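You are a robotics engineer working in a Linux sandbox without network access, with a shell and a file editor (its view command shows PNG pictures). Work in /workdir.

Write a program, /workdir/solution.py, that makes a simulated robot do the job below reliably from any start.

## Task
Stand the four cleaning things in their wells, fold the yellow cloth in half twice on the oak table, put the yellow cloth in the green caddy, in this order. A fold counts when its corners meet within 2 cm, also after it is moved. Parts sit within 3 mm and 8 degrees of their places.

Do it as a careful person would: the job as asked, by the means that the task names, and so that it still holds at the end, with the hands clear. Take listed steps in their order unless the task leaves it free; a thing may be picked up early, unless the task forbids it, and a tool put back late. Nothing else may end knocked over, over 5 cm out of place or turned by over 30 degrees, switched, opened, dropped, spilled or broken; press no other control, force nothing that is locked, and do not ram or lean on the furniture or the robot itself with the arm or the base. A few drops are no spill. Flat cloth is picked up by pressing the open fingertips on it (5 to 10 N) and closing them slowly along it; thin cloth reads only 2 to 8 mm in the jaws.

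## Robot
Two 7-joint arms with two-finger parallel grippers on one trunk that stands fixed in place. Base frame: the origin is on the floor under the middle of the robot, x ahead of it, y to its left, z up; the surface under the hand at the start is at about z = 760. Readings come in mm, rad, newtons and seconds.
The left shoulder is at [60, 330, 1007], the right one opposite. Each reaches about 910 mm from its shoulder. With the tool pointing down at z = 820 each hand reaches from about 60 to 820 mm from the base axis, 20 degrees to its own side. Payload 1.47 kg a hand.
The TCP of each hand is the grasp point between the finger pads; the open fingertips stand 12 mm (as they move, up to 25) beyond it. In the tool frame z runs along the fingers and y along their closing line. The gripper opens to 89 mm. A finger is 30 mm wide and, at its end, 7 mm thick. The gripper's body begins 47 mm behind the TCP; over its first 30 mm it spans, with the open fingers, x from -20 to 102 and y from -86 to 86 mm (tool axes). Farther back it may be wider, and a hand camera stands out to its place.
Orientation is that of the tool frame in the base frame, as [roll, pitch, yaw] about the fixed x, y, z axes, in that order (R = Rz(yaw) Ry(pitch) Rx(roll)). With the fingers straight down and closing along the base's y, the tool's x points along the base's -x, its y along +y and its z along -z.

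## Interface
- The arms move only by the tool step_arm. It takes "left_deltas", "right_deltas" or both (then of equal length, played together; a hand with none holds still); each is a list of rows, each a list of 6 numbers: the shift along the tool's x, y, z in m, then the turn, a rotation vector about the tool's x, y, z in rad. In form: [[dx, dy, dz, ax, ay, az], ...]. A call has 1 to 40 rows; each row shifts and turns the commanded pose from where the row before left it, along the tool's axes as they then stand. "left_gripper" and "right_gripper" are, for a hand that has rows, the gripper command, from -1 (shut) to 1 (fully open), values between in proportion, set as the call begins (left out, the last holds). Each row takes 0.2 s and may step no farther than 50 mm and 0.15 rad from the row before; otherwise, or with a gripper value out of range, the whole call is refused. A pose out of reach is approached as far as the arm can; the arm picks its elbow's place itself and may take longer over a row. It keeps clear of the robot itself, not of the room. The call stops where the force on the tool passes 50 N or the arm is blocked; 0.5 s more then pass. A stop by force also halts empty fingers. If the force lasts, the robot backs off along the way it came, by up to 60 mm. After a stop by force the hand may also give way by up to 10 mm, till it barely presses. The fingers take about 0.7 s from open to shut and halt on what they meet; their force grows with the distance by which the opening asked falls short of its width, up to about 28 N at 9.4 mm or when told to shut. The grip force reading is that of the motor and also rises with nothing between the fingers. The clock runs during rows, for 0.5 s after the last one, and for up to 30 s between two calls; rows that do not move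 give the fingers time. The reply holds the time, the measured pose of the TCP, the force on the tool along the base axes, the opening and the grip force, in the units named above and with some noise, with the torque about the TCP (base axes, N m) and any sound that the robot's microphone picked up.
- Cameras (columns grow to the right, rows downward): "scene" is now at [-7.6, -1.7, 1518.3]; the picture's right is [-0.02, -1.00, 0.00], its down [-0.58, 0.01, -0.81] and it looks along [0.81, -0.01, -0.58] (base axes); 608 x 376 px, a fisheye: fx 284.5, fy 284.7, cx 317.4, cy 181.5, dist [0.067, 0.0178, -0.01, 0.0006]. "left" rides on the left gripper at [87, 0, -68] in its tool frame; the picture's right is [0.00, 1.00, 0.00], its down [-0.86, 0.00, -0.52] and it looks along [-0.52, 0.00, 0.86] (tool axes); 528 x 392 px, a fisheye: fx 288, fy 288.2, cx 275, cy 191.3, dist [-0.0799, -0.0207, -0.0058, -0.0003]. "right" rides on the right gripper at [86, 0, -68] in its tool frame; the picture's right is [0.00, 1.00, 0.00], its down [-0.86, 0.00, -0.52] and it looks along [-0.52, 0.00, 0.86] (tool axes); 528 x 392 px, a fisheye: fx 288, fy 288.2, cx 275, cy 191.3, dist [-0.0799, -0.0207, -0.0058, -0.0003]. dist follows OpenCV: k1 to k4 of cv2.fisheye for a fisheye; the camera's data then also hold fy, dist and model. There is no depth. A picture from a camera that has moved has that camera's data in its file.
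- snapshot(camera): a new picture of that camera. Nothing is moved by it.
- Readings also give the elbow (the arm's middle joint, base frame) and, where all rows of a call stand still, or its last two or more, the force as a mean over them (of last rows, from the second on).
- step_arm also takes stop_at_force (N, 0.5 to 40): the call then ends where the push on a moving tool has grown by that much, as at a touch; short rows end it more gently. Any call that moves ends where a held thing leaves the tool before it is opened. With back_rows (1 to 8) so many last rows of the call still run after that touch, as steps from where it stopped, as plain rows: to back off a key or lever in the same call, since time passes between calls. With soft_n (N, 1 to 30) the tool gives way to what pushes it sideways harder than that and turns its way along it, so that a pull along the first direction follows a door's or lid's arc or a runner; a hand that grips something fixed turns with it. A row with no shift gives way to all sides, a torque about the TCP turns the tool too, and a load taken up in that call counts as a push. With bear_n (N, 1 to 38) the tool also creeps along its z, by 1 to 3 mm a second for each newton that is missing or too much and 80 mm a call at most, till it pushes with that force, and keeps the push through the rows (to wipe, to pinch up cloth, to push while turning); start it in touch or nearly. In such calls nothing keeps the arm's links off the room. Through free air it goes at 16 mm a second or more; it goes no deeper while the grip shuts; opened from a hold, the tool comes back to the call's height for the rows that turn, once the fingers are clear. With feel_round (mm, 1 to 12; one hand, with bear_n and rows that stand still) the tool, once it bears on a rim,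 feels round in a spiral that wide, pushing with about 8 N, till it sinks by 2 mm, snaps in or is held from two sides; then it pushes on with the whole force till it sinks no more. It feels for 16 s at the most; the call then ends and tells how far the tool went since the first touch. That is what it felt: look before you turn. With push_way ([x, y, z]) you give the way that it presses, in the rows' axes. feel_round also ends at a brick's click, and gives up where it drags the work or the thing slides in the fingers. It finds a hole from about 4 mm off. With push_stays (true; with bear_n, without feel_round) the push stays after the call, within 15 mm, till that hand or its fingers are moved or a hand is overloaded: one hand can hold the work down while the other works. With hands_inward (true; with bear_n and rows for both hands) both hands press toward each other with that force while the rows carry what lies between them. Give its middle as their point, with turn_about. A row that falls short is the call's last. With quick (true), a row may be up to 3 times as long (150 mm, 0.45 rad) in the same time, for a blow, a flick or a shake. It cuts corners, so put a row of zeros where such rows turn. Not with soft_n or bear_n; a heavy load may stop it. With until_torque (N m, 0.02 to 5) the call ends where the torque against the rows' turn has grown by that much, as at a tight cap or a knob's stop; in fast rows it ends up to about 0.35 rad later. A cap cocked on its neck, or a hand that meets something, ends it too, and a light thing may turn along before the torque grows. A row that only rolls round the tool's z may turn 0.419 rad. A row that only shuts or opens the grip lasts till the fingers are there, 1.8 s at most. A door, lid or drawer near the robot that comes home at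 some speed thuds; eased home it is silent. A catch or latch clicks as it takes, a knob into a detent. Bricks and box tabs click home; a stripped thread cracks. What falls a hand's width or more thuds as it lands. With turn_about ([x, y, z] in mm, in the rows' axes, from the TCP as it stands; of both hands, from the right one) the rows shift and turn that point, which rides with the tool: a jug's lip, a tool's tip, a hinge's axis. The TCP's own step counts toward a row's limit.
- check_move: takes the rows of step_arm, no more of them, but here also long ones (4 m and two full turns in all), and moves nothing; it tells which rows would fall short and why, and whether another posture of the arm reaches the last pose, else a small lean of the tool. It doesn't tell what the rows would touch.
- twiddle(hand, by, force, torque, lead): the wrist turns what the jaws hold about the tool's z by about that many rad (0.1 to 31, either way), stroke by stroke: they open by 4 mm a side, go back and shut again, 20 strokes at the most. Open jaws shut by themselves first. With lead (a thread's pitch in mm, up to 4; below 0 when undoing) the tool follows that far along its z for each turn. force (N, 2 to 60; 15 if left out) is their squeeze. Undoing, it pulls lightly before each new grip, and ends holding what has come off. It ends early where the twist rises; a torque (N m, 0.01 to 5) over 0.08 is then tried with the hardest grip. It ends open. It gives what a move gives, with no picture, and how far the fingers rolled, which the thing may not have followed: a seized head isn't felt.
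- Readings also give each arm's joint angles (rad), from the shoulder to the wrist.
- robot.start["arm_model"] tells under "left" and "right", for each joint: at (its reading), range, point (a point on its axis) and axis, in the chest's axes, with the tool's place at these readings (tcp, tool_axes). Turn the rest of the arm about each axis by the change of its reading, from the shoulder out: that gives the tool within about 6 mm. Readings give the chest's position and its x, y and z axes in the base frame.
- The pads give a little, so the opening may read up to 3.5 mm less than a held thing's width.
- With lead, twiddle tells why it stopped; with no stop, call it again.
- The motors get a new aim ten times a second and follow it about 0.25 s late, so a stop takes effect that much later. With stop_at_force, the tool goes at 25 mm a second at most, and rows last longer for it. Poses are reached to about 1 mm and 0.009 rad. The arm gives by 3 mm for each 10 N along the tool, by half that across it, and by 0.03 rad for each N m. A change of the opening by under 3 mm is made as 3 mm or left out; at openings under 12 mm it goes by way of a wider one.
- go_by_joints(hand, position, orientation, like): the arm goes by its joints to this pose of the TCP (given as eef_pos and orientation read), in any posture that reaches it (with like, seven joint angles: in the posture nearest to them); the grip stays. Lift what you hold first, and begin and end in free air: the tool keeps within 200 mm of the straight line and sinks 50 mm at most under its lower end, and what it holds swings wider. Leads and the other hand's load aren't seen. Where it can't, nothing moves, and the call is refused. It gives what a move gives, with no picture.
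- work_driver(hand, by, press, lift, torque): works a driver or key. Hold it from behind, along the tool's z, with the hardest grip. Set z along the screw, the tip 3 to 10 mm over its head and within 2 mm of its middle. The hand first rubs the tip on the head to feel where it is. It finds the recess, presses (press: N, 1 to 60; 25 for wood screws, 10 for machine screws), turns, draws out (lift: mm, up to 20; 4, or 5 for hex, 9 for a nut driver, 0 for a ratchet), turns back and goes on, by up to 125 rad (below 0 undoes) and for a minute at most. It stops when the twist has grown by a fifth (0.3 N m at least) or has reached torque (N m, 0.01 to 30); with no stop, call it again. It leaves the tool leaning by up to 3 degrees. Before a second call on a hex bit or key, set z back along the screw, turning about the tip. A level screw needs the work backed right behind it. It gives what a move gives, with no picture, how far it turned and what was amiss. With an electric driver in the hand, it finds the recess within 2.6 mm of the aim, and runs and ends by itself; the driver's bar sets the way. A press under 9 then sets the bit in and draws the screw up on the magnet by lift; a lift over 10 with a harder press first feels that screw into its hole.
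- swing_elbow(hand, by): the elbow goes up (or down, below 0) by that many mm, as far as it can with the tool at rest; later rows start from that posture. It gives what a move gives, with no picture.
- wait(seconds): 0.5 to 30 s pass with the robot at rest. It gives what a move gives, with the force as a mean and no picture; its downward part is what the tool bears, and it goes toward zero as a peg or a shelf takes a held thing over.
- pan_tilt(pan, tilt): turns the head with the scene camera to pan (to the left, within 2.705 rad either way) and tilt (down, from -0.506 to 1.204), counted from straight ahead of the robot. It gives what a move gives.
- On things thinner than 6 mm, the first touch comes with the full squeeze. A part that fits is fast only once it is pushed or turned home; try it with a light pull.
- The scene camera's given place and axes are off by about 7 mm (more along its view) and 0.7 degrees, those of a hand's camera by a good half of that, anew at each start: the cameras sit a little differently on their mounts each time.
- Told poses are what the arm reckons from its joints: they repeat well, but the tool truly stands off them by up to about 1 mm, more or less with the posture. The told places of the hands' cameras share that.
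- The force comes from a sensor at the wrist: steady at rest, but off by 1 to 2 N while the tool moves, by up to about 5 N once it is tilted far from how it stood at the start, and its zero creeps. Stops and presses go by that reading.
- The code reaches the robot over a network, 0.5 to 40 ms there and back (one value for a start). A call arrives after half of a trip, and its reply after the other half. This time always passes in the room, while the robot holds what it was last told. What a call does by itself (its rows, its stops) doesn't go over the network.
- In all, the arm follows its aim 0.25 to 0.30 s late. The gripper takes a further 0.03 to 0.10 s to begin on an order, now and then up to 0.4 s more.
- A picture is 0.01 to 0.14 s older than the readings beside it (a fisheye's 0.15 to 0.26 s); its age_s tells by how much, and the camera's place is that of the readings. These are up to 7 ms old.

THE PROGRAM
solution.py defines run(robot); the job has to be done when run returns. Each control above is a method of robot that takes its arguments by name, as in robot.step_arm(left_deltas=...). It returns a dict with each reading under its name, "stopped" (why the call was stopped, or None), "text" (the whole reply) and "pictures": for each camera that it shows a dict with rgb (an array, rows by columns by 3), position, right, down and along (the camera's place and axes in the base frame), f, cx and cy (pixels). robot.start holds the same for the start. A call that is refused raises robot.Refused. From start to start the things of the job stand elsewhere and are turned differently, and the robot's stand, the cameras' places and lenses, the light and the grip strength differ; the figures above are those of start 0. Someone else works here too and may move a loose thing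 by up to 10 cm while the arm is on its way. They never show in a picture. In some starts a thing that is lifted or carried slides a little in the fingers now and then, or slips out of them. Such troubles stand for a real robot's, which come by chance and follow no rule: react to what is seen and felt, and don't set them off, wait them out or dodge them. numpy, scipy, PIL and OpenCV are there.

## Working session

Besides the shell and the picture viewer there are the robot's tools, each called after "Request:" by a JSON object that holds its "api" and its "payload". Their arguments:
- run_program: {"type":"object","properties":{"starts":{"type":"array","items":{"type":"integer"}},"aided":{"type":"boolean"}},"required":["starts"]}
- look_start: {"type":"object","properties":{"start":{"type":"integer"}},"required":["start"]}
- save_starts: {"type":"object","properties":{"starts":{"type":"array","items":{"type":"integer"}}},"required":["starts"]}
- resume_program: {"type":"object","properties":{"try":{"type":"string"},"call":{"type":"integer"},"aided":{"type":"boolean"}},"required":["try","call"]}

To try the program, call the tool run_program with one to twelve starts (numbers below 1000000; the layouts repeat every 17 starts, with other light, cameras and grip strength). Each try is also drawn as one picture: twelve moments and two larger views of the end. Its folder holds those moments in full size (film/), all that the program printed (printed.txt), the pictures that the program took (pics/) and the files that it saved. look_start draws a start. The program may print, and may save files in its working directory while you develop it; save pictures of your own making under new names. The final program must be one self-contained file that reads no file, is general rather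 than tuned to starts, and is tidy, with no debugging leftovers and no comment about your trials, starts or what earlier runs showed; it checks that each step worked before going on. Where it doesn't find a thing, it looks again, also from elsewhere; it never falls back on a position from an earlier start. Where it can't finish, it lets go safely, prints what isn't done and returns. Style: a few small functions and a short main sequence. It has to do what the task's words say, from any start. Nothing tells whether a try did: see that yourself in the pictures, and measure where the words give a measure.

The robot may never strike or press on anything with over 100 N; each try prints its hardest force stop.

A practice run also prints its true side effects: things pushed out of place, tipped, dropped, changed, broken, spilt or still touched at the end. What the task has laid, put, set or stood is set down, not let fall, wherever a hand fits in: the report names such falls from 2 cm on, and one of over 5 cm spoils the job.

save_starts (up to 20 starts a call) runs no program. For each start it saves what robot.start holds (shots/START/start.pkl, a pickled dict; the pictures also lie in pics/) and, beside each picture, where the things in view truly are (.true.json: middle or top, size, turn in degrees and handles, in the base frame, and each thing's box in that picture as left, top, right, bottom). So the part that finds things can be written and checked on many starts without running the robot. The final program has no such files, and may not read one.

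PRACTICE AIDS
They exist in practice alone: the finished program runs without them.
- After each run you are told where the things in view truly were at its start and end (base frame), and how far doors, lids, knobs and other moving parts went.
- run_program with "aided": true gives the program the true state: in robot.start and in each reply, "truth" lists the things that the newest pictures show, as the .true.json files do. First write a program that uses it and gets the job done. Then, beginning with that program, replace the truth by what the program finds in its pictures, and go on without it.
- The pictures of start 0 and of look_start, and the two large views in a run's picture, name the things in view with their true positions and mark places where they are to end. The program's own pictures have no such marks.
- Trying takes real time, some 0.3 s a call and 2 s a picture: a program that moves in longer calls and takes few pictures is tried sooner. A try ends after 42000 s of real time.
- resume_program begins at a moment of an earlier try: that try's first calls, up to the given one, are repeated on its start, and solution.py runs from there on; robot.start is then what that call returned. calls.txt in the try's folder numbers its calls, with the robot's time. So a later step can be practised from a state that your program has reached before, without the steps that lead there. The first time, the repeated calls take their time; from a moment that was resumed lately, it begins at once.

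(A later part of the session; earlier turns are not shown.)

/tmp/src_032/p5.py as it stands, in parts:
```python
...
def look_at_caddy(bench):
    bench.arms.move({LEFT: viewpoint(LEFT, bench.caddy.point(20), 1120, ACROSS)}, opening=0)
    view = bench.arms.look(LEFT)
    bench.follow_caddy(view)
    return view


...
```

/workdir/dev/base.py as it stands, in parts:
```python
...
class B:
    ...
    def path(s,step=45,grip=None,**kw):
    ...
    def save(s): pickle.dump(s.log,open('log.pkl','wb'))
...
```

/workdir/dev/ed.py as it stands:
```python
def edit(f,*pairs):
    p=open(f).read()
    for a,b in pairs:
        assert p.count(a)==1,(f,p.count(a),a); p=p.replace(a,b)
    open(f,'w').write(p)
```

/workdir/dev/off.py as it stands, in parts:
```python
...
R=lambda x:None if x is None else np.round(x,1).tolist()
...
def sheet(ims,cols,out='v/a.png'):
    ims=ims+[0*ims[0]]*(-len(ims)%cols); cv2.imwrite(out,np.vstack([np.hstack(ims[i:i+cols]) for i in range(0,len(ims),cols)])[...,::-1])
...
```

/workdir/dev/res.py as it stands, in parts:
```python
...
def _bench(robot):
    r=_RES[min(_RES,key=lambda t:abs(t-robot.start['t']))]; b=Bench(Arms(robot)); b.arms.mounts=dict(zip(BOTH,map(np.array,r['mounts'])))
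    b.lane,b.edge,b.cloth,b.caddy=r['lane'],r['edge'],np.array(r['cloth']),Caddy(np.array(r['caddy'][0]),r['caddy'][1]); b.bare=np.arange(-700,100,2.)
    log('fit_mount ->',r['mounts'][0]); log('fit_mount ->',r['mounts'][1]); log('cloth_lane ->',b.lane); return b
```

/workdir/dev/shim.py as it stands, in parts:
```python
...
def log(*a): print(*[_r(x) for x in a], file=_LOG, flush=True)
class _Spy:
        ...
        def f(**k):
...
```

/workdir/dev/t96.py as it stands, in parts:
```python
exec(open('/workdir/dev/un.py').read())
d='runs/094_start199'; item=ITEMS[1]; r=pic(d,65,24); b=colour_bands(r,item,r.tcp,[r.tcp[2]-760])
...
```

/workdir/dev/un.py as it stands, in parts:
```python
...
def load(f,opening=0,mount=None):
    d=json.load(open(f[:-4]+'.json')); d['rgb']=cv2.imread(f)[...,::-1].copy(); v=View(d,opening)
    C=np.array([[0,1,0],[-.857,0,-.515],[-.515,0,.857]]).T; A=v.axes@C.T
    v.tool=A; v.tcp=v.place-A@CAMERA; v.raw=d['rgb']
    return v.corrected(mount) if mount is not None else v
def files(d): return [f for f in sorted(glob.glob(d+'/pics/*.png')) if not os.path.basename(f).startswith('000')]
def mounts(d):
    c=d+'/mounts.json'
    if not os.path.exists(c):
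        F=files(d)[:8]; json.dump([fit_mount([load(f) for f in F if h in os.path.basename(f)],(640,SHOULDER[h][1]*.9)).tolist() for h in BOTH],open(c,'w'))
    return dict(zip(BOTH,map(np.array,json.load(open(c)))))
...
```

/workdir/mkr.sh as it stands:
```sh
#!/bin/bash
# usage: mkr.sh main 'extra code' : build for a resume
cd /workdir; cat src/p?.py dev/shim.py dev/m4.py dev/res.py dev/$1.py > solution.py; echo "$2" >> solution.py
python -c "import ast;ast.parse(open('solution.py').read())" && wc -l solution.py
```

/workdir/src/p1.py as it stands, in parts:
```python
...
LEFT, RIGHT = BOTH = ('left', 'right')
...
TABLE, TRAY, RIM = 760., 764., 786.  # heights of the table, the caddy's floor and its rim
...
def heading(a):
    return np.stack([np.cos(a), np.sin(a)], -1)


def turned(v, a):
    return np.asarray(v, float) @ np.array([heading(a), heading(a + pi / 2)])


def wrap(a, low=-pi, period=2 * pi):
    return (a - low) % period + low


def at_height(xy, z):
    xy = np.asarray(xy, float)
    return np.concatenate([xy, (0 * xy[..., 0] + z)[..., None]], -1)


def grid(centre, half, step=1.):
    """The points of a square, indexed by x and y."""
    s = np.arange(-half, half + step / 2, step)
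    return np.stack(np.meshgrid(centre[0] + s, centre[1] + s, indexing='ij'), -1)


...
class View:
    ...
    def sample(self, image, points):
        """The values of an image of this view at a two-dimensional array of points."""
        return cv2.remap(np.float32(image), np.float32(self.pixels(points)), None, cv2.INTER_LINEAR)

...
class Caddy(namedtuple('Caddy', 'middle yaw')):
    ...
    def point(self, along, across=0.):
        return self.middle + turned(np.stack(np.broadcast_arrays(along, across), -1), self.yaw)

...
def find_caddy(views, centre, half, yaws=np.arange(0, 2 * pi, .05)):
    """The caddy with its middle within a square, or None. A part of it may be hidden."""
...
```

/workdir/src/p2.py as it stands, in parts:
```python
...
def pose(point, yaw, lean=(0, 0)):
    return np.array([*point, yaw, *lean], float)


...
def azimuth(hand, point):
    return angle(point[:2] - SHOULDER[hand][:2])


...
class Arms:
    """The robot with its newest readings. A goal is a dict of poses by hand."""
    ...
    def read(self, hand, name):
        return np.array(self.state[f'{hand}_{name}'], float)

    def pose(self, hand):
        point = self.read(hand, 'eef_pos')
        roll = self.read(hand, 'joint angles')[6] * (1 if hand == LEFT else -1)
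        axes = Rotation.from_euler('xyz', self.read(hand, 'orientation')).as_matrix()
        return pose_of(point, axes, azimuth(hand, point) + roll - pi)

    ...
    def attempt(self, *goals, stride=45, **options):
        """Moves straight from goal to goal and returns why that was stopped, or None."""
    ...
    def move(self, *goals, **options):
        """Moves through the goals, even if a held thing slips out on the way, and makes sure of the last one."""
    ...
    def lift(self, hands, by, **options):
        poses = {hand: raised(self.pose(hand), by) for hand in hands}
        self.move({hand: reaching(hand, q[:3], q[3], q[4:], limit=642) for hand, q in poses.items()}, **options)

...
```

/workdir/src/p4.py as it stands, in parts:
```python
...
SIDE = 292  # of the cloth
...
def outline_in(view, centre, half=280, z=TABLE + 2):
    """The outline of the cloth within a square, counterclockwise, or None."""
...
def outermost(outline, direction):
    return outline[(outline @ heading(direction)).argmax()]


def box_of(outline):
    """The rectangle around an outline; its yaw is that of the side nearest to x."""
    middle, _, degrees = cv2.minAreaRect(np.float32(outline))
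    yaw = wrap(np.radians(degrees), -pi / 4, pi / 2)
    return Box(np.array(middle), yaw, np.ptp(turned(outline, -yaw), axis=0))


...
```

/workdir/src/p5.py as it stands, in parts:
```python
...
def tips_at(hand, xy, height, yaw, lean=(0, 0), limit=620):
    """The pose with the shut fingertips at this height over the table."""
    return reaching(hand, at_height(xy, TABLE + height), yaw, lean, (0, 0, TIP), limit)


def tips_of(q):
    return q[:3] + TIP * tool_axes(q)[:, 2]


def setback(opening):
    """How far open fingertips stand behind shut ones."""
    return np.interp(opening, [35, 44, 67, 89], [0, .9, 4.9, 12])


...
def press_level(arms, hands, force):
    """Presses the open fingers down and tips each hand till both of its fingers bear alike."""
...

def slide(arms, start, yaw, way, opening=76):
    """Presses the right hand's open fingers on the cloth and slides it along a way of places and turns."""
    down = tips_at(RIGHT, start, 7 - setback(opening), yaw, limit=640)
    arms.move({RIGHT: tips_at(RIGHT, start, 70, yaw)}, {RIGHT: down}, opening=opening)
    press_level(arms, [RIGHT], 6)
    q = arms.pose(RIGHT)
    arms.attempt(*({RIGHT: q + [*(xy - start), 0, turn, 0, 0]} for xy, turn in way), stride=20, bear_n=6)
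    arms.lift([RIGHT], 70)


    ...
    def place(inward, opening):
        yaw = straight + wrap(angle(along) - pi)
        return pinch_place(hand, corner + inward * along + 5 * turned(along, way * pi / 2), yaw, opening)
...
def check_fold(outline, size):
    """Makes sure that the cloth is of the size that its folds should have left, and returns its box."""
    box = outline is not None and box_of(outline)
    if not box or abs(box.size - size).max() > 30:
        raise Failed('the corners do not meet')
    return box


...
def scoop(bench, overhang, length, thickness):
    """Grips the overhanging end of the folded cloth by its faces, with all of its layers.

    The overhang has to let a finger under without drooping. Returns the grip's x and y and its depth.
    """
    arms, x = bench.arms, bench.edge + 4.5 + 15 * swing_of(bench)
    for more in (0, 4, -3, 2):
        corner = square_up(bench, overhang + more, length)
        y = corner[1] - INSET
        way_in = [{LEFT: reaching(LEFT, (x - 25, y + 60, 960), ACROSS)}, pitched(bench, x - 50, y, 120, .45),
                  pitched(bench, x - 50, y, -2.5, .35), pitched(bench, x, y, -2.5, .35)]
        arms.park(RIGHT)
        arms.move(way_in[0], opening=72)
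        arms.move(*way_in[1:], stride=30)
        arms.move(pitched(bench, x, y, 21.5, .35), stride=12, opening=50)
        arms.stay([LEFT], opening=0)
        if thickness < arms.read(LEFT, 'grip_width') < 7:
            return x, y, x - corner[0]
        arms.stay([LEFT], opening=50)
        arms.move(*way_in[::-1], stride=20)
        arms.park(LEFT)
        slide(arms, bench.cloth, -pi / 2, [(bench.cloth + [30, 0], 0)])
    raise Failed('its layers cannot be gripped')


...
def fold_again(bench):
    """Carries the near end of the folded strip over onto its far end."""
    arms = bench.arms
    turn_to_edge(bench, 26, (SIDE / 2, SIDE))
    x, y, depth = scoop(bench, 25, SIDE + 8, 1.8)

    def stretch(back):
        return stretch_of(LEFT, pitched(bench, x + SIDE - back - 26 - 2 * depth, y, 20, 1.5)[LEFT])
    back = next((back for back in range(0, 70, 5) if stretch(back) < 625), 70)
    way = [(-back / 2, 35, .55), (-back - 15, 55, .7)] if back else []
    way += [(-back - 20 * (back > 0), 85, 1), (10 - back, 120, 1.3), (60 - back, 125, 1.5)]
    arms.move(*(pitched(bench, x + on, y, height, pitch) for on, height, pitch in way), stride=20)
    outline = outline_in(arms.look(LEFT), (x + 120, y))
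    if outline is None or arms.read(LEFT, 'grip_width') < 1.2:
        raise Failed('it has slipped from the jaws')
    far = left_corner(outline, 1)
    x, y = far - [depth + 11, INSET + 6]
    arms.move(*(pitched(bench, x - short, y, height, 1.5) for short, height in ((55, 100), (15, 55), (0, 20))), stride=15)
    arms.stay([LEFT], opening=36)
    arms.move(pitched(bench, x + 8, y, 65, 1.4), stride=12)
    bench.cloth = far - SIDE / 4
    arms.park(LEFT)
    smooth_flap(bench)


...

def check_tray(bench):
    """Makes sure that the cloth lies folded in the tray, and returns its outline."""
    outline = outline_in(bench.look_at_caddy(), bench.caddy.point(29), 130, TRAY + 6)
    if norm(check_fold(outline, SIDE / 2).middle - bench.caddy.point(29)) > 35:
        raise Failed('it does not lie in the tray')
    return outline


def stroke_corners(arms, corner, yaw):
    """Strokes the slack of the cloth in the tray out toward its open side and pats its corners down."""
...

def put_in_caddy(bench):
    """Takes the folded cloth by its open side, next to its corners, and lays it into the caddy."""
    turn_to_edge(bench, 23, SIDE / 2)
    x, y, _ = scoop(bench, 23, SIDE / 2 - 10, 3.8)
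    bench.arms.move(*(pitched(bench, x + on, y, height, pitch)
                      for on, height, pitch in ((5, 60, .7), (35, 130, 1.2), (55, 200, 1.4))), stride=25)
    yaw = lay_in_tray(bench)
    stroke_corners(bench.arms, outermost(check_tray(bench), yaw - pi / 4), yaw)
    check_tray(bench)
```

View /workdir/v/a.png

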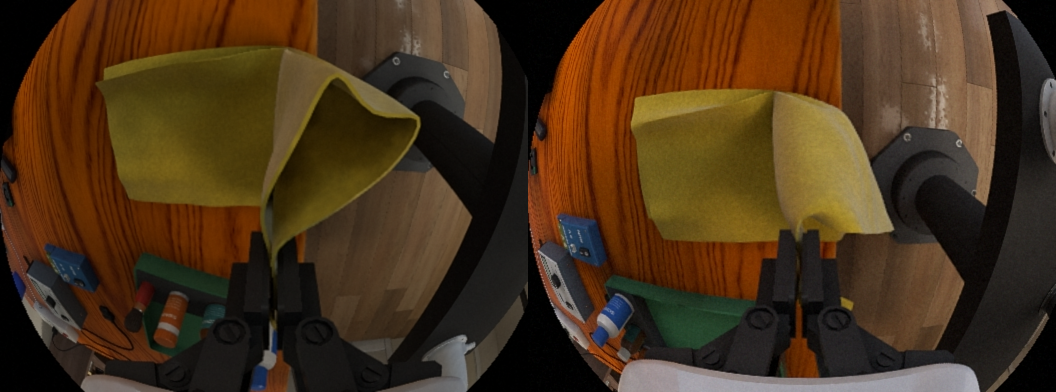

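```bash
cd /workdir; python3 - <<'E'
import sys; sys.path.insert(0,'dev')
from ed import edit
edit('src/p5.py',("scoop(bench, 25, SIDE + 8, 1.8)","scoop(bench, 25, SIDE + 8, 2)"),
("    for more in (0, 4, -3, 2):\n","    for attempt, more in enumerate((0, 4, -3, 2)):\n"),
("if thickness < arms.read(LEFT, 'grip_width') < 7:\n            return x","if thickness - .15 * attempt < arms.read(LEFT, 'grip_width') < 7:\n            return x"))
E
cat dev/un.py dev/off.py; cat src/p4.py
```

```text
# views of an unaided run: tcp from the camera's data
exec(open('/workdir/dev/off.py').read())
def load(f,opening=0,mount=None):
    d=json.load(open(f[:-4]+'.json')); d['rgb']=cv2.imread(f)[...,::-1].copy(); v=View(d,opening)
    C=np.array([[0,1,0],[-.857,0,-.515],[-.515,0,.857]]).T; A=v.axes@C.T
    v.tool=A; v.tcp=v.place-A@CAMERA; v.raw=d['rgb']
    return v.corrected(mount) if mount is not None else v
def files(d): return [f for f in sorted(glob.glob(d+'/pics/*.png')) if not os.path.basename(f).startswith('000')]
def mounts(d):
    c=d+'/mounts.json'
    if not os.path.exists(c):
        F=files(d)[:8]; json.dump([fit_mount([load(f) for f in F if h in os.path.basename(f)],(640,SHOULDER[h][1]*.9)).tolist() for h in BOTH],open(c,'w'))
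    return dict(zip(BOTH,map(np.array,json.load(open(c)))))
def pic(d,n,opening=0):
    f=glob.glob(f'{d}/pics/{n:03d}_*.png')[0]; return load(f,opening,mounts(d)['left' if 'left' in f else 'right'])
import sys,glob,json,re,os; sys.path.insert(0,'/workdir')
exec(''.join(open(f).read() for f in sorted(glob.glob('/workdir/src/p?.py'))))
R=lambda x:None if x is None else np.round(x,1).tolist()
def pics(folder,mounts=None,keep=lambda p:True):
    P=json.load(open(folder+'/pics.json')); F=[f for f in sorted(glob.glob(folder+'/pics/*.png')) if not os.path.basename(f).startswith('000')]
    M=mounts or [np.array(json.loads(m)) for m in re.findall(r'fit_mount -> (\[.*?\])',open(folder+'/log.txt').read())]
    for p,f in zip(P,F[len(F)-len(P):]):
        if not keep(p): continue
        d=json.load(open(f[:-4]+'.json')); d['rgb']=cv2.imread(f)[...,::-1].copy(); p['raw']=View(d,p['state'][p['cam']+'_grip_width']); p['file']=f; p['rgb']=d['rgb']
        p['view']=p['raw'].corrected(M[BOTH.index(p['cam'])]) if M else p['raw']
    return [p for p in P if 'view' in p]
def crop(p,centre,r=110,z=2,pts=(),gain=1.6,text=''):
    im=cv2.resize(np.uint8(np.clip(p['rgb']*gain,0,255)),None,fx=z,fy=z,interpolation=cv2.INTER_CUBIC)
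    for Q in pts:
        for q in p['view'].pixels(Q): cv2.circle(im,tuple((q*z+(z-1)/2+.5).astype(int)),0,(0,255,255),-1)
    u=np.clip(p['view'].pixels(np.array(centre,float)),0,[527,391]); u=(u*z).astype(int); im=cv2.copyMakeBorder(im,r*z,r*z,r*z,r*z,0)[u[1]:u[1]+2*r*z,u[0]:u[0]+2*r*z].copy()
    cv2.putText(im,text,(3,14),0,.5,(255,255,0)); return im
def sheet(ims,cols,out='v/a.png'):
    ims=ims+[0*ims[0]]*(-len(ims)%cols); cv2.imwrite(out,np.vstack([np.hstack(ims[i:i+cols]) for i in range(0,len(ims),cols)])[...,::-1])
def nearest_item(p):
    q=np.array(p['state']['left_eef_pos']); return min(ITEMS,key=lambda i:norm(np.array(p['truth'][i.name]['centre'])[:2]-q[:2]))
def later(d): return [p for p in pics(d) if 'survey' not in p['where']]


# ---------------------------------------------------------------- seeing the cloth

SIDE = 292  # of the cloth
WAY = {LEFT: 1, RIGHT: -1}  # the way round an outline from each hand's far corner toward the robot
Box = namedtuple('Box', 'middle yaw size')


def outline_in(view, centre, half=280, z=TABLE + 2):
    """The outline of the cloth within a square, counterclockwise, or None."""
    xy = grid(centre, half)
    mask = cv2.morphologyEx(np.uint8(view.map('yellow', xy, z) > .5), cv2.MORPH_OPEN, np.ones((5, 5)))
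    contours = cv2.findContours(mask, cv2.RETR_EXTERNAL, cv2.CHAIN_APPROX_NONE)[0]
    contours = [c for c in contours if cv2.contourArea(c) > 10 * half]
    if not contours:
        return None
    columns, rows = max(contours, key=cv2.contourArea)[:, 0].T
    return xy[rows, columns]


def middle_of(outline):
    moments = cv2.moments(np.float32(outline))
    return np.array([moments['m10'], moments['m01']]) / moments['m00']


def outermost(outline, direction):
    return outline[(outline @ heading(direction)).argmax()]


def box_of(outline):
    """The rectangle around an outline; its yaw is that of the side nearest to x."""
    middle, _, degrees = cv2.minAreaRect(np.float32(outline))
    yaw = wrap(np.radians(degrees), -pi / 4, pi / 2)
    return Box(np.array(middle), yaw, np.ptp(turned(outline, -yaw), axis=0))


def outline_from(outline, corner, way, length):
    """The piece of an outline that leaves a corner this way round."""
    run = outline[(norm(outline - corner, axis=1).argmin() + way * np.arange(90)) % len(outline)]
    return run[norm(run - corner, axis=1) < length]


def side_from(outline, corner, way):
    """A corner set onto the side that leaves it this way round, and that side's direction."""
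    run = outline_from(outline, corner, way, 66)[8:]
    along = np.linalg.svd(run - run.mean(0))[2][0]
    along *= np.sign(along @ (run.mean(0) - corner))
    return run.mean(0) + along * (along @ (corner - run.mean(0))), along


def left_corner(outline, way):
    """Where the left side of the folded cloth meets its near (way -1) or far (way 1) end."""
    side = np.median(outline_from(outline, outermost(outline, (2 - way) * pi / 4), way, 45)[:, 1])
    return np.array([outermost(outline[abs(outline[:, 1] - side + 28) < 20], (1 - way) * pi / 2)[0], side])


def near_corners(view, outline):
    """The flat cloth's near corners by hand, each set onto its hem, and the direction away from that hem."""
    corners = {hand: outermost(outline, WAY[hand] * .75 * pi) for hand in BOTH}
    leftward = unit(corners[LEFT] - corners[RIGHT])
    onward, steps = turned(leftward, -pi / 2), np.arange(-7, 7, .25)
    yellowness = cv2.GaussianBlur(view.rgb @ [-.5, 1, -.6], (0, 0), 1)
    for hand in BOTH:
        hem = corners[hand] - np.outer(np.arange(5, 22), WAY[hand] * leftward)
        across = view.sample(yellowness, at_height(hem + steps[:, None, None] * onward, TABLE + 2)).mean(1)
        corners[hand] = corners[hand] + steps[np.gradient(across).argmax()] * onward
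    return corners, turned(unit(corners[LEFT] - corners[RIGHT]), -pi / 2)


def bend_of(outline, corner, way, length):
    """How far the piece of outline that leaves a corner strays from straight, and its direction before it bends."""
    run = outline_from(outline, corner, way, length) - corner
    aside = abs(run @ turned(unit(run[-1]), pi / 2))
    return aside.max(), unit(run[max(aside.argmax(), 14)])


def is_pleated(view, outline, corner, way):
    """Tells by the bends of the hem and the side, and by the shadows, whether a pleat lies next to a corner."""
    start, along = side_from(outline, corner, way)
    xy = start + turned(np.mgrid[10:60, 5:25].T * [1, way], angle(along))
    shade = cv2.GaussianBlur(np.log(view.sample(view.rgb[..., :2].sum(2) + 4, at_height(xy, TABLE + 2))), (0, 0), 2)
    return np.ptp(shade) > .46 or max(bend_of(outline, corner, -way, 44)[0], bend_of(outline, corner, way, 54)[0]) > 6.5


def has_flap(view, outline):
    """Tells by the shadows within the folded cloth's outline whether a part of it lies turned over."""
    xy = grid(middle_of(outline), 80)
    shade = np.log(cv2.GaussianBlur(view.sample(view.rgb.sum(2), at_height(xy, TABLE + 8)), (0, 0), 1.5) + 1)
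    within = cv2.erode(np.uint8(view.map('yellow', xy, TABLE + 2) > .5), np.ones((41, 41)), borderValue=0)
    return np.sum(np.hypot(*np.gradient(shade)) * within > .042) > 300


def heap_corners(outline):
    """The corners at the two ends of the heap's open hem, by the hand that is to take them."""
    middle = middle_of(outline)
    right = outermost(outline, angle(outermost(outline, -2.1) - middle) - .4)
    return {LEFT: outermost(outline, angle(right - middle) + 2.6), RIGHT: right}


def table_edge(views, centre, half, inward):
    """A point of the table's edge that crosses a square, given the direction from it onto the table."""
    xy = centre + turned(grid((0, 0), half), inward)
    wood = sum(view.map('wood', xy, TABLE) for view in views)
    seen = sum(view.sample(view.clear, at_height(xy, TABLE)) for view in views)
    return xy[(np.median(wood / (seen + .1), axis=1) > .5).argmax(), 0] - .5 * heading(inward)


def bare_strips(views, edge):
    """The values of y at which the table holds nothing but the cloth, as far in as the cloth needs."""
    xy = grid((edge + 150, -280), 440, 2)[152:290]
    bare = np.max([view.map('wood yellow orange', xy, TABLE) for view in views], 0)
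    return xy[0, cv2.medianBlur(bare, 5).min(0) > .4, 1]
```

```bash
cd /workdir; cat src/p2.py; sed -n 1,110p src/p3.py
```

```text
# ---------------------------------------------------------------- moving

def pose(point, yaw, lean=(0, 0)):
    return np.array([*point, yaw, *lean], float)


ACROSS = -1.5 * pi  # the yaw that closes along x with the camera on the right
PARKED = {LEFT: (pose((470, 130, 1000), ACROSS), [-.4, .2, .9, 1.8, -.1, 1.3, -1]),
          RIGHT: (pose((540, -560, 1000), -pi), [.3, .4, -.9, 1.6, .3, 1.3, -.6])}


def tool_axes(q):
    leaning = Rotation.from_rotvec([q[5], -q[4], 0]) * Rotation.from_rotvec([0, 0, q[3]])
    return leaning.as_matrix() @ np.diag([-1., 1, -1])


def pose_of(point, axes, near):
    """The pose with these tool axes, its yaw within half a turn of `near`."""
    lean = axes[:2, 2] / (norm(axes[:2, 2]) + 1e-12) * np.arccos(np.clip(-axes[2, 2], -1, 1))
    return pose(point, wrap(-angle(tool_axes(pose(point, 0, lean)).T @ axes[:, 0]), near - pi), lean)


def raised(q, by):
    return q + [0, 0, by, 0, 0, 0]


def azimuth(hand, point):
    return angle(point[:2] - SHOULDER[hand][:2])


def stretch_of(hand, q):
    """How far the wrist is from the shoulder; the arm allows 645 mm."""
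    z = tool_axes(q)[:, 2]
    wrist = q[:3] - 247 * z - SHOULDER[hand]
    return np.hypot(wrist @ z, norm(wrist - (wrist @ z) * z) - 76)


def reaching(hand, point, yaw, lean=(0, 0), part=(0, 0, 0), limit=625):
    """The pose that brings a part of the tool to a point, leaning outward if the arm needs it."""
    for extra in np.arange(0, 1, .02):
        q = pose(point, yaw, lean + extra * heading(azimuth(hand, point)))
        q[:3] -= tool_axes(q) @ part
        if stretch_of(hand, q) < limit:
            break
    return q


class Arms:
    """The robot with its newest readings. A goal is a dict of poses by hand."""

    def __init__(self, robot):
        self.robot, self.state = robot, robot.start
        self.mounts = {hand: np.zeros(6) for hand in BOTH}

    def read(self, hand, name):
        return np.array(self.state[f'{hand}_{name}'], float)

    def pose(self, hand):
        point = self.read(hand, 'eef_pos')
        roll = self.read(hand, 'joint angles')[6] * (1 if hand == LEFT else -1)
        axes = Rotation.from_euler('xyz', self.read(hand, 'orientation')).as_matrix()
        return pose_of(point, axes, azimuth(hand, point) + roll - pi)

    def step(self, rows, opening=None, **options):
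        """Plays rows, given by hand, and returns why they were stopped, or None."""
        for hand in rows:
            options[hand + '_deltas'] = np.array(rows[hand], float).tolist()
            if opening is not None:
                options[hand + '_gripper'] = float(np.clip(opening / 44.4 - 1, -1, 1))
        self.state = self.robot.step_arm(**options)
        return self.state['stopped']

    def stay(self, hands, count=1, **options):
        return self.step({hand: np.zeros((count, 6)) for hand in hands}, **options)

    def attempt(self, *goals, stride=45, **options):
        """Moves straight from goal to goal and returns why that was stopped, or None."""
        hands = list(goals[0])
        way = [np.array([self.pose(hand) for hand in hands])]
        for goal in goals:
            change = np.array([goal[hand] for hand in hands]) - way[-1]
            count = max(1, *norm(change[:, :3], axis=1) / stride, *norm(change[:, 3:], axis=1) / .125)
            way += list(np.linspace(way[-1], way[-1] + change, int(np.ceil(count)) + 1)[1:])
        rows = np.array([[[*tool_axes(a).T @ (b - a)[:3] / 1000,
                           *Rotation.from_matrix(tool_axes(a).T @ tool_axes(b)).as_rotvec()]
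                          for a, b in zip(before, after)] for before, after in zip(way, way[1:])])
        for first in range(0, len(rows), 40):
            if self.step(dict(zip(hands, rows[first:first + 40].swapaxes(0, 1))), **options):
                break
        return self.state['stopped']

    def move(self, *goals, **options):
        """Moves through the goals, even if a held thing slips out on the way, and makes sure of the last one."""
        def apart(a, b):
            return max(norm((a[hand] - b[hand])[:3]) for hand in b)
        for _ in range(4):
            stopped = self.attempt(*goals, **options)
            if stopped and 'left the tool' not in stopped:
                raise Failed(f'the arm was stopped ({stopped})')
            now = {hand: self.pose(hand) for hand in BOTH}
            if not stopped and apart(now, goals[-1]) < 12:
                return
            while goals[1:] and (not stopped or apart(now, goals[1]) < apart(*goals[:2])):
                goals = goals[1:]
        raise Failed('a place is out of reach')

    def lift(self, hands, by, **options):
        poses = {hand: raised(self.pose(hand), by) for hand in hands}
        self.move({hand: reaching(hand, q[:3], q[3], q[4:], limit=642) for hand, q in poses.items()}, **options)

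    def park(self, hand):
        """Takes a hand aside and gives its arm a posture that is far from the joints' ends."""
        q, joints = PARKED[hand]
        orientation = Rotation.from_matrix(tool_axes(q)).as_euler('xyz').tolist()
        with contextlib.suppress(Failed):
            self.move({hand: q})
        with contextlib.suppress(self.robot.Refused):
            self.state = self.robot.go_by_joints(hand=hand, position=q[:3].tolist(), orientation=orientation, like=joints)

    def look(self, hand):
        self.robot.wait(seconds=.5)
        picture = self.robot.snapshot(camera=hand)['pictures'][hand]
        return View(picture, self.read(hand, 'grip_width')).corrected(self.mounts[hand])


def viewpoint(hand, xy, z, yaw):
    """The pose whose camera looks nearly straight down from this place."""
    return reaching(hand, at_height(xy, z), yaw, -.4 * heading(yaw), CAMERA)


def survey(arms):
    """Looks over the table from four sides with each hand and calibrates the cameras on that."""
    views = {hand: [] for hand in BOTH}
    arms.lift(BOTH, 60, opening=0)
    for x, y, yaw in ((540, 260, -.5), (590, 230, -pi / 2), (620, 320, -pi), (590, 370, -1.45 * pi)):
        arms.move({LEFT: viewpoint(LEFT, (x, y), 1150, yaw), RIGHT: viewpoint(RIGHT, (x, y - 600), 1150, yaw)})
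        for hand in BOTH:
            views[hand].append(arms.look(hand))
    for hand in BOTH:
        arms.mounts[hand] = fit_mount(views[hand], (640, SHOULDER[hand][1] * .9))
    return [view.corrected(arms.mounts[hand]) for hand in BOTH for view in views[hand]]


# ---------------------------------------------------------------- the cleaning things

CRUISE = 920  # a height that clears all four things with room to spare
LOOKOUTS = tuple(itertools.product((520, 700), (420, 220, 20)))


class Bench:
    """What has been seen of the table: its front edge, left side and bare part, the caddy, the items and the cloth."""

    def __init__(self, arms):
        self.arms, self.waiting = arms, list(ITEMS)
        self.edge = self.side = self.bare = self.lane = self.cloth = self.view = self.caddy = self.feet = None

    def look_over(self):
        views = survey(self.arms)
        self.arms.park(RIGHT)
        self.arms.park(LEFT)
        self.edge = table_edge(views, (450, -230), 220, 0)[0]
        self.side = table_edge(views, (self.edge + 160, 450), 220, -pi / 2)[1]
        self.bare = bare_strips(views, self.edge)
        self.cloth = (self.edge + 160, -250)
        self.caddy = find_caddy(views, (580, 100), 260) or self.search_caddy()
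        self.feet = {item: find_item(views[:4], item, (620, 300), 320, self.caddy) for item in ITEMS}

    def look_down(self, xy, z=1110, yaw=-pi):
        """Looks down on a place with the left hand, from nearer to its shoulder if it would have to lean far."""
        while norm(viewpoint(LEFT, xy, z, yaw)[4:] + .4 * heading(yaw)) > .4:
            xy = xy - 10 * heading(azimuth(LEFT, xy))
        self.arms.move({LEFT: viewpoint(LEFT, xy, z, yaw)}, opening=0)
        return self.arms.look(LEFT)

    def search_caddy(self):
        for place in LOOKOUTS:
            caddy = find_caddy([self.look_down(place)], place, 220)
            if caddy:
                return caddy
        raise Failed('the caddy is nowhere to be seen')

    def follow_caddy(self, view, doubt=6):
        """Notes where the caddy is now and tells whether it has been moved."""
        before = self.caddy
        found = find_caddy([view], before.middle, 120, before.yaw + np.arange(-10, 11) * .05) or before
        moved = norm(found.point(WELL_ROW) - before.point(WELL_ROW)) > 20
        if moved or doubt:
            self.caddy = found if moved else fit_caddy([view], before, doubt)
        return moved

    def look_at_caddy(self, yaw=ACROSS):
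        view = self.look_down(self.caddy.point(0), yaw=yaw)
        self.follow_caddy(view)
        return view

    def brink(self, xy):
        """How far a place is from falling off the table."""
        return min(xy[0] - self.edge, self.side - xy[1])

    def others(self, item):
        return {other: foot for other, foot in self.feet.items() if other != item and foot is not None}

    def worth(self, item, q):
        """How good a pose is for holding the item, by the room among the others, the reach and the wrist's turn."""
        turn = abs(q[3] + pi - azimuth(LEFT, q))
        excess = max(0, 100 * (turn - 2.8), *(stretch_of(LEFT, raised(q, by)) - 638 for by in (0, 60)))
        return room_for_hand(q, width_of(item) + 20, self.others(item)) - 3 * excess - 2 * turn

    def best_grip(self, item, xy, z, lean):
        """The best of the poses in which the left hand holds the item at this place with this lean."""
        yaws = azimuth(LEFT, xy) - pi + np.linspace(-2.4, 2.4, 33)
        return max((slanted(xy, z, yaw, lean) for yaw in yaws), key=lambda q: self.worth(item, q))


def slanted(xy, z, yaw, lean):
    """The pose that leans about its closing line, so that its camera rises."""
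    return pose((*xy[:2], z), yaw, -lean * heading(yaw))


def room_for_hand(q, opening, feet):
    """The gap that the hand and its line of sight, coming down to this pose, leave to the items on these feet."""
    gaps = [25]
    for item, foot in feet.items():
        axis = foot + np.outer(np.arange(item.profile[-1][0], -100, -8), [0, 0, 1])
        x, y, z = ((axis - q[:3]) @ tool_axes(q)).T
        across = abs(y) - np.interp(-z, [-25, 0, 40], [opening / 2 + 10, opening / 2 + 25, 86])
        along = np.maximum(-20 - x, x - np.where(z < -38, 105, 20))
        gaps.extend((np.hypot(across.clip(0), along.clip(0)) - width_of(item) / 2)[z < 35])
        gaps.append(np.hypot(x[0] - np.clip(x[0], 0, 60), y[0]) / 2)
    return min(gaps)


def above(q, z):
    """The pose at another height, drawn in toward the left shoulder if the arm needs it."""
    q = raised(q, z - q[2])
    while stretch_of(LEFT, q) > 638:
        q[:2] -= 3 * heading(azimuth(LEFT, q))
    return q


def holds_item(arms):
    return arms.read(LEFT, 'grip_width') > 10


def touch_down(arms, q, **options):
    """Lowers the left hand from above till it touches, and tells whether that is at this pose."""
    arms.move({LEFT: above(q, CRUISE + 30)}, **options)
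    if not arms.attempt({LEFT: above(q, q[2] + 28)}, stride=5, stop_at_force=5):
        arms.attempt({LEFT: raised(q, -8)}, stride=2.5, stop_at_force=3)
    return arms.pose(LEFT)[2] < q[2] + 8
```

```bash
cd /workdir; cat > dev/t90.py <<'E'
exec(open('/workdir/dev/un.py').read())
ims=[]
for d in sorted(glob.glob('runs/'+sys.argv[1]+'_start*')):
    if 'Done' not in open(d+'/printed.txt').read(): continue
    M=mounts(d); F=files(d); L=lambda f:load(f,0,M['left' if 'left' in os.path.basename(f) else 'right'])
    V=[L(f) for f in F[-2:]]; c=find_caddy(V[:1],V[0].place[:2],40)
    tray=c.point(29); yaw=wrap(c.yaw,azimuth(LEFT,tray)-pi-.4,pi); out=[]
    for v in V:
        o=outline_in(v,tray,130,TRAY+6); l=turned(o-tray,-yaw)
        out.append((R(l.min(0)),R(l.max(0))))
        xy=tray+turned(grid((0,0),110,1.),yaw); im=np.uint8(np.clip(v.sample(v.rgb,at_height(xy,TRAY+6))*1.5,0,255)).copy()
        cv2.putText(im,d[-3:],(3,14),0,.5,(255,255,255)); ims.append(im)
    print(d[-3:],round(yaw,2),round(wrap(yaw-c.yaw),1),out)
sheet(ims,6)
E
python3 dev/t90.py 105
```

```text
211 -1.63 0.0 [([-76.5, -66.2], [78.5, 78.7]), ([-77.5, -66.1], [78.5, 80.5])]
212 -1.51 0.0 [([-76.4, -68.7], [76.2, 71.6]), ([-76.9, -68.7], [76.4, 71.5])]
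213 -1.87 0.0 [([-78.0, -67.5], [81.1, 90.8]), ([-78.3, -67.8], [81.7, 90.7])]
214 -1.58 0.0 [([-78.6, -72.8], [75.3, 74.9]), ([-78.7, -72.8], [76.3, 74.8])]
215 -1.14 3.1 [([-82.3, -73.7], [72.1, 74.8]), ([-82.6, -73.7], [72.0, 74.9])]
216 -1.41 -0.0 [([-73.3, -78.7], [100.7, 76.6]), ([-72.7, -78.8], [102.8, 76.0])]
217 -1.55 0.0 [([-78.0, -71.2], [87.3, 73.7]), ([-78.0, -71.3], [88.3, 73.6])]
218 -3.16 0.0 [([-78.3, -68.9], [87.6, 82.1]), ([-81.9, -98.1], [95.5, 60.5])]
219 -1.53 0.0 [([-74.9, -76.5], [87.3, 80.7]), ([-75.4, -76.5], [88.3, 81.6])]
220 -1.58 0.0 [([-74.1, -68.4], [81.6, 70.3]), ([-74.3, -68.4], [80.7, 70.4])]
221 -1.53 0.0 [([-80.1, -70.4], [78.6, 75.2]), ([-80.9, -70.7], [77.9, 74.9])]
```

View /workdir/v/a.png

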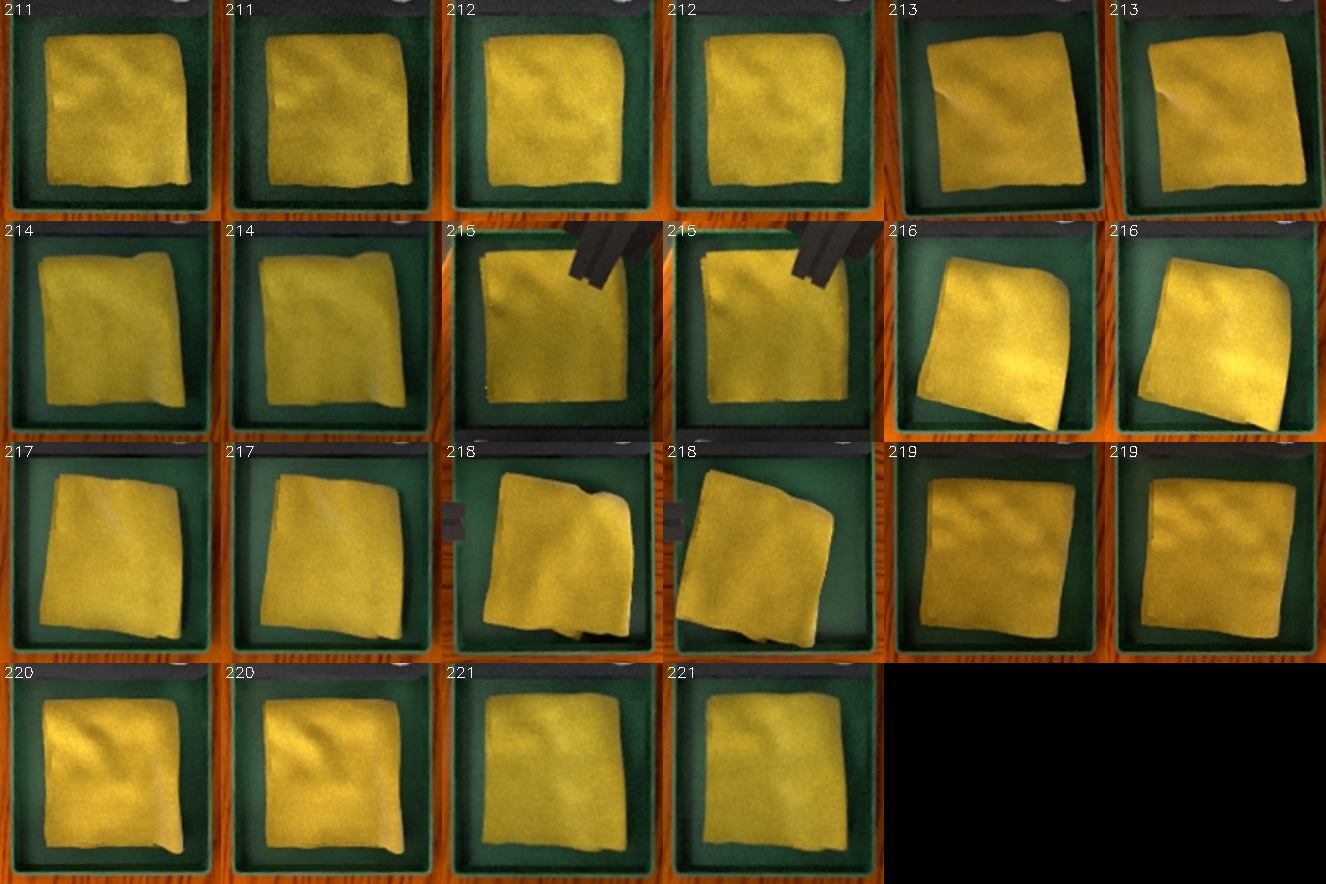

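```bash
cd /workdir; python3 - <<'E'
import sys; sys.path.insert(0,'dev')
from ed import edit
edit('src/p5.py',
('''def slide(arms, start, yaw, way, opening=76):
    """Presses the right hand's open fingers on the cloth and slides it along a way of places and turns."""
    down = tips_at(RIGHT, start, 7 - setback(opening), yaw, limit=640)
    arms.move({RIGHT: tips_at(RIGHT, start, 70, yaw)}, {RIGHT: down}, opening=opening)
    press_level(arms, [RIGHT], 6)
    q = arms.pose(RIGHT)
    arms.attempt(*({RIGHT: q + [*(xy - start), 0, turn, 0, 0]} for xy, turn in way), stride=20, bear_n=6)
    arms.lift([RIGHT], 70)
''','''def slide(arms, start, yaw, way, opening=76, hand=RIGHT, base=0):
    """Presses a hand's open fingers on the cloth and slides it along a way of places and turns."""
    down = tips_at(hand, start, base + 7 - setback(opening), yaw, limit=640)
    arms.move({hand: tips_at(hand, start, 70, yaw)}, {hand: down}, opening=opening)
    press_level(arms, [hand], 6)
    q = arms.pose(hand)
    arms.attempt(*({hand: q + [*(xy - start), 0, turn, 0, 0]} for xy, turn in way), stride=20, bear_n=6)
    arms.lift([hand], 70)
'''),
('''def check_tray(bench):
    """Makes sure that the cloth lies folded in the tray, and returns its outline."""
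    outline = outline_in(bench.look_at_caddy(), bench.caddy.point(29), 130, TRAY + 6)
    if norm(check_fold(outline, SIDE / 2).middle - bench.caddy.point(29)) > 35:
''','''def check_tray(bench, slack):
    """Makes sure that the cloth lies folded and this near to the tray's middle, and returns its outline."""
    outline = outline_in(bench.look_at_caddy(), bench.caddy.point(29), 130, TRAY + 6)
    if norm(check_fold(outline, SIDE / 2).middle - bench.caddy.point(29)) > slack:
'''),
('''def put_in_caddy(bench):''','''def clear_walls(bench, yaw):
    """Slides the cloth to the tray's middle if it has come to lie against a wall."""
    off = box_of(check_tray(bench, 50)).middle - bench.caddy.point(29)
    if norm(off) > 16:
        goal = bench.caddy.point(29) + 15 * heading(yaw)
        bench.arms.move({LEFT: tips_at(LEFT, goal + off, 150, yaw)}, stride=30)
        slide(bench.arms, goal + off, yaw, [(goal, 0)], 70, LEFT, TRAY - TABLE)
        bench.arms.lift([LEFT], 80)
        check_tray(bench, 30)


def put_in_caddy(bench):'''),
('''outermost(check_tray(bench), yaw - pi / 4), yaw)
    check_tray(bench)''','''outermost(check_tray(bench, 45), yaw - pi / 4), yaw)
    clear_walls(bench, yaw)'''))
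E
cat > dev/r17.py <<'E'
def _say(s):
    T=np.array(_T['yellow cloth']['own_corners'],float); a=_S['s']
    log('  @',s,'tips',tips_of(Arms.pose(_B.arms,LEFT)).round().astype(int).tolist(),'F',a['left_contact_force'],'c1',T[1].astype(int).tolist(),'2/3/0',(T[[2,3,0]]-T[1]).astype(int).tolist(),'max',round(float(norm(T[:,None]-T,axis=2).max())))
_at3=Arms.attempt
def _att3(self,*g,**o):
    r=_at3(self,*g,**o); _say([f.name for f in traceback.extract_stack()[-5:-1]]); return r
def _body(robot):
    global _B
    _B=bench=_bench(robot); arms=bench.arms; Arms.attempt=_att3; _say('start')
    tray = bench.caddy.point(29); yaw = wrap(bench.caddy.yaw, azimuth(LEFT, tray) - pi - .4, pi)
    if _STROKE: stroke_corners(bench.arms, outermost(check_tray(bench, 45), yaw - pi / 4), yaw)
    clear_walls(bench, yaw); _say('end')
E
python3 dev/mkres2.py 105_start218:325; ./mkr.sh r17 '_STROKE=0'
```

```text
521.4 {'name': '105_start218:325', 'mounts': [[2.25, 4.17, -4.55, 1.11, 0.35, 1.46], [1.89, 0.81, -2.16, 0.67, 0.47, 0.81]], 'lane': -306.3978173728998, 'edge': 383.5, 'caddy': ([553.4, 7.5], 3.125555555555556), 'cloth': [430.3, -238.6]} 368_left.png
1519 solution.py
```

```bash
cd /workdir; tail -3 solution.py | cut -c1-200; ls runs | tail -3; grep -n "def clear_walls" -A10 solution.py
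```

```text
    if _STROKE: stroke_corners(bench.arms, outermost(check_tray(bench, 45), yaw - pi / 4), yaw)
    clear_walls(bench, yaw); _say('end')
_STROKE=0
105_start222
106_start222
107_start222
1332:def clear_walls(bench, yaw):
1333-    """Slides the cloth to the tray's middle if it has come to lie against a wall."""
1334-    off = box_of(check_tray(bench, 50)).middle - bench.caddy.point(29)
1335-    if norm(off) > 16:
1336-        goal = bench.caddy.point(29) + 15 * heading(yaw)
1337-        bench.arms.move({LEFT: tips_at(LEFT, goal + off, 150, yaw)}, stride=30)
1338-        slide(bench.arms, goal + off, yaw, [(goal, 0)], 70, LEFT, TRAY - TABLE)
1339-        bench.arms.lift([LEFT], 80)
1340-        check_tray(bench, 30)
1341-
1342-
```

Request:
{"api": "resume_program", "payload": {"try": "105_start218", "call": 325, "aided": true}}

```text
start 218: the program ran to its end; ended at 540 s after 14 calls; force stops 0; side effects: none; picture: runs/108_start218/film.png
truly, at the start (base frame, mm): green caddy middle [554.0, 6.0, 773.0], turned 180.0 degrees; screen spray middle [444.0, 238.0, 818.0], turned 29.0 degrees; alcohol bottle middle [561.0, 195.0, 805.0], turned -46.0 degrees; swab tube middle [701.0, 206.0, 804.0], turned 26.0 degrees; lens brush middle [645.0, 172.0, 805.0], turned -75.0 degrees; yellow cloth middle [550.0, -303.0, 774.0], its own corners [[583.0, -238.0, 767.0], [514.0, -280.0, 761.0], [488.0, -410.0, 761.0], [656.0, -278.0, 761.0]], 28% lying open; green caddy top [525.0, 6.0, 764.0], turned 180.0 degrees; mains connector middle [715.0, -26.0, 767.0], turned 0.0 degrees; fan tester switch middle [705.0, -142.0, 788.0], turned to -9.0 degrees (shut -9.0, open 9.0)
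truly, at the end (base frame, mm): green caddy middle [555.0, 6.0, 773.0], turned 180.0 degrees; screen spray middle [648.0, -61.0, 822.0], turned -43.0 degrees; alcohol bottle middle [650.0, -6.0, 809.0], turned -122.0 degrees; swab tube middle [649.0, 42.0, 808.0], turned -49.0 degrees; lens brush middle [649.0, 83.0, 809.0], turned 55.0 degrees; yellow cloth middle [525.0, 15.0, 771.0], its own corners [[476.0, 87.0, 767.0], [477.0, 88.0, 775.0], [473.0, 93.0, 774.0], [474.0, 90.0, 771.0]], 24% lying open; oak table top [920.0, -520.0, 760.0], turned -90.0 degrees; green caddy top [526.0, 6.0, 764.0], turned 180.0 degrees; mains connector middle [715.0, -26.0, 767.0], turned 0.0 degrees; parts dish middle [715.0, -690.0, 770.0], turned -90.0 degrees; fan tester switch middle [705.0, -142.0, 788.0], turned to -9.0 degrees (shut -9.0, open 9.0); cover screw middle [565.0, -838.0, 799.0], turned -94.0 degrees; load switch middle [829.0, -19.0, 818.0], turned to -9.0 degrees (shut -9.0, open 9.0); cover screw middle [605.0, -841.0, 799.0], turned -94.0 degrees; current dial middle [827.0, -77.0, 825.0], turned to -0.0 degrees (shut 0.0, open 240.0); fan tester middle [740.0, -150.0, 776.0], turned -90.0 degrees
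truly, parts that move: fan tester switch turns from -9 (shut) to 9 (open) degrees: -9 at the start, -9 to -9 on the way, -9 at the end; load switch turns from -9 (shut) to 9 (open) degrees: -9 at the start, -9 to -9 on the way, -9 at the end; current dial turns from 0 (shut) to 240 (open) degrees: -0 at the start, -0 to -0 on the way, -0 at the end; quiet fan rotor turns from 0 (shut) to 360 (open) degrees: 0 at the start, 0 to 0 on the way, 0 at the end; blower rotor turns from 0 (shut) to 360 (open) degrees: 0 at the start, 0 to 0 on the way, 0 at the end
```

```bash
cd /workdir; cut -c1-230 runs/108_start218/log.txt; python3 - <<'E'
import glob
from PIL import Image
F=sorted(glob.glob('runs/108_start218/pics/*left.png'))[-2:]
W=Image.new('RGB',(1056,392))
for i,f in enumerate(F): W.paste(Image.open(f).convert('RGB'),(528*i,0))
W.save('v/a.png'); print(F)
E
```

```text
fit_mount -> [2.25, 4.17, -4.55, 1.11, 0.35, 1.46]
fit_mount -> [1.89, 0.81, -2.16, 0.67, 0.47, 0.81]
cloth_lane -> -306.4
  @ start tips [554, 52, 990] F [0.0, -0.6, 0.7] c1 [470, 97, 790] 2/3/0 [[-3, 3, 1], [-1, 2, -3], [-1, 2, -9]] max 10
  @ ['look_down', '_move2', '_move', 'move'] tips [553, 52, 992] F [0.1, -0.5, 0.7] c1 [470, 97, 790] 2/3/0 [[-3, 3, 1], [-1, 2, -3], [-1, 2, -9]] max 10
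check_fold -> [[515.0, 24.7], -0.25, [158.9, 144.6]] c 3 t 523.3
check_tray -> . T [[469, 99, 781], [470, 97, 790], [467, 100, 791], [469, 99, 787]] gaps [6, 4, 9, 5] max 10 0.24 c 3 t 523.3
  @ ['clear_walls', '_move2', '_move', 'move'] tips [501, 24, 910] F [0.9, -0.3, 1.3] c1 [470, 97, 790] 2/3/0 [[-3, 3, 1], [-1, 2, -3], [-1, 2, -9]] max 10
  @ ['slide', '_move2', '_move', 'move'] tips [500, 24, 765] F [0.4, 0.0, 1.6] c1 [470, 97, 789] 2/3/0 [[-4, 3, 1], [-1, 2, -3], [-2, 2, -10]] max 11
  @ ['_body', 'clear_walls', 'g', 'slide'] tips [510, 9, 763] F [-0.4, 1.1, 6.4] c1 [478, 86, 779] 2/3/0 [[-4, 4, 1], [-2, 3, -2], [-1, 1, -10]] max 12
  @ ['lift', '_move2', '_move', 'move'] tips [509, 9, 831] F [0.7, 0.2, 0.6] c1 [477, 88, 775] 2/3/0 [[-4, 5, -1], [-3, 2, -4], [-1, -1, -8]] max 10
slide left -> None T [[476, 87, 767], [477, 88, 775], [473, 93, 774], [474, 90, 771]] gaps [5, 6, 8, 4] max 10 0.24 c 10 t 534.4
  @ ['lift', '_move2', '_move', 'move'] tips [509, 9, 910] F [0.5, 0.1, 0.5] c1 [477, 88, 775] 2/3/0 [[-4, 5, -1], [-3, 2, -4], [-1, -1, -8]] max 10
  @ ['look_down', '_move2', '_move', 'move'] tips [554, 52, 992] F [-0.2, -0.6, 0.6] c1 [477, 88, 775] 2/3/0 [[-4, 5, -1], [-3, 2, -4], [-1, -1, -8]] max 10
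check_fold -> [[525.9, 8.8], -0.26, [158.0, 146.9]] c 14 t 539.5
check_tray -> . T [[476, 87, 767], [477, 88, 775], [473, 93, 774], [474, 90, 771]] gaps [5, 6, 8, 4] max 10 0.24 c 14 t 539.5
  @ end tips [554, 52, 992] F [0.1, -0.6, 0.8] c1 [477, 88, 775] 2/3/0 [[-4, 5, -1], [-3, 2, -4], [-1, -1, -8]] max 10
END t 539.5 wall 1349
['runs/108_start218/pics/372_left.png', 'runs/108_start218/pics/384_left.png']
```

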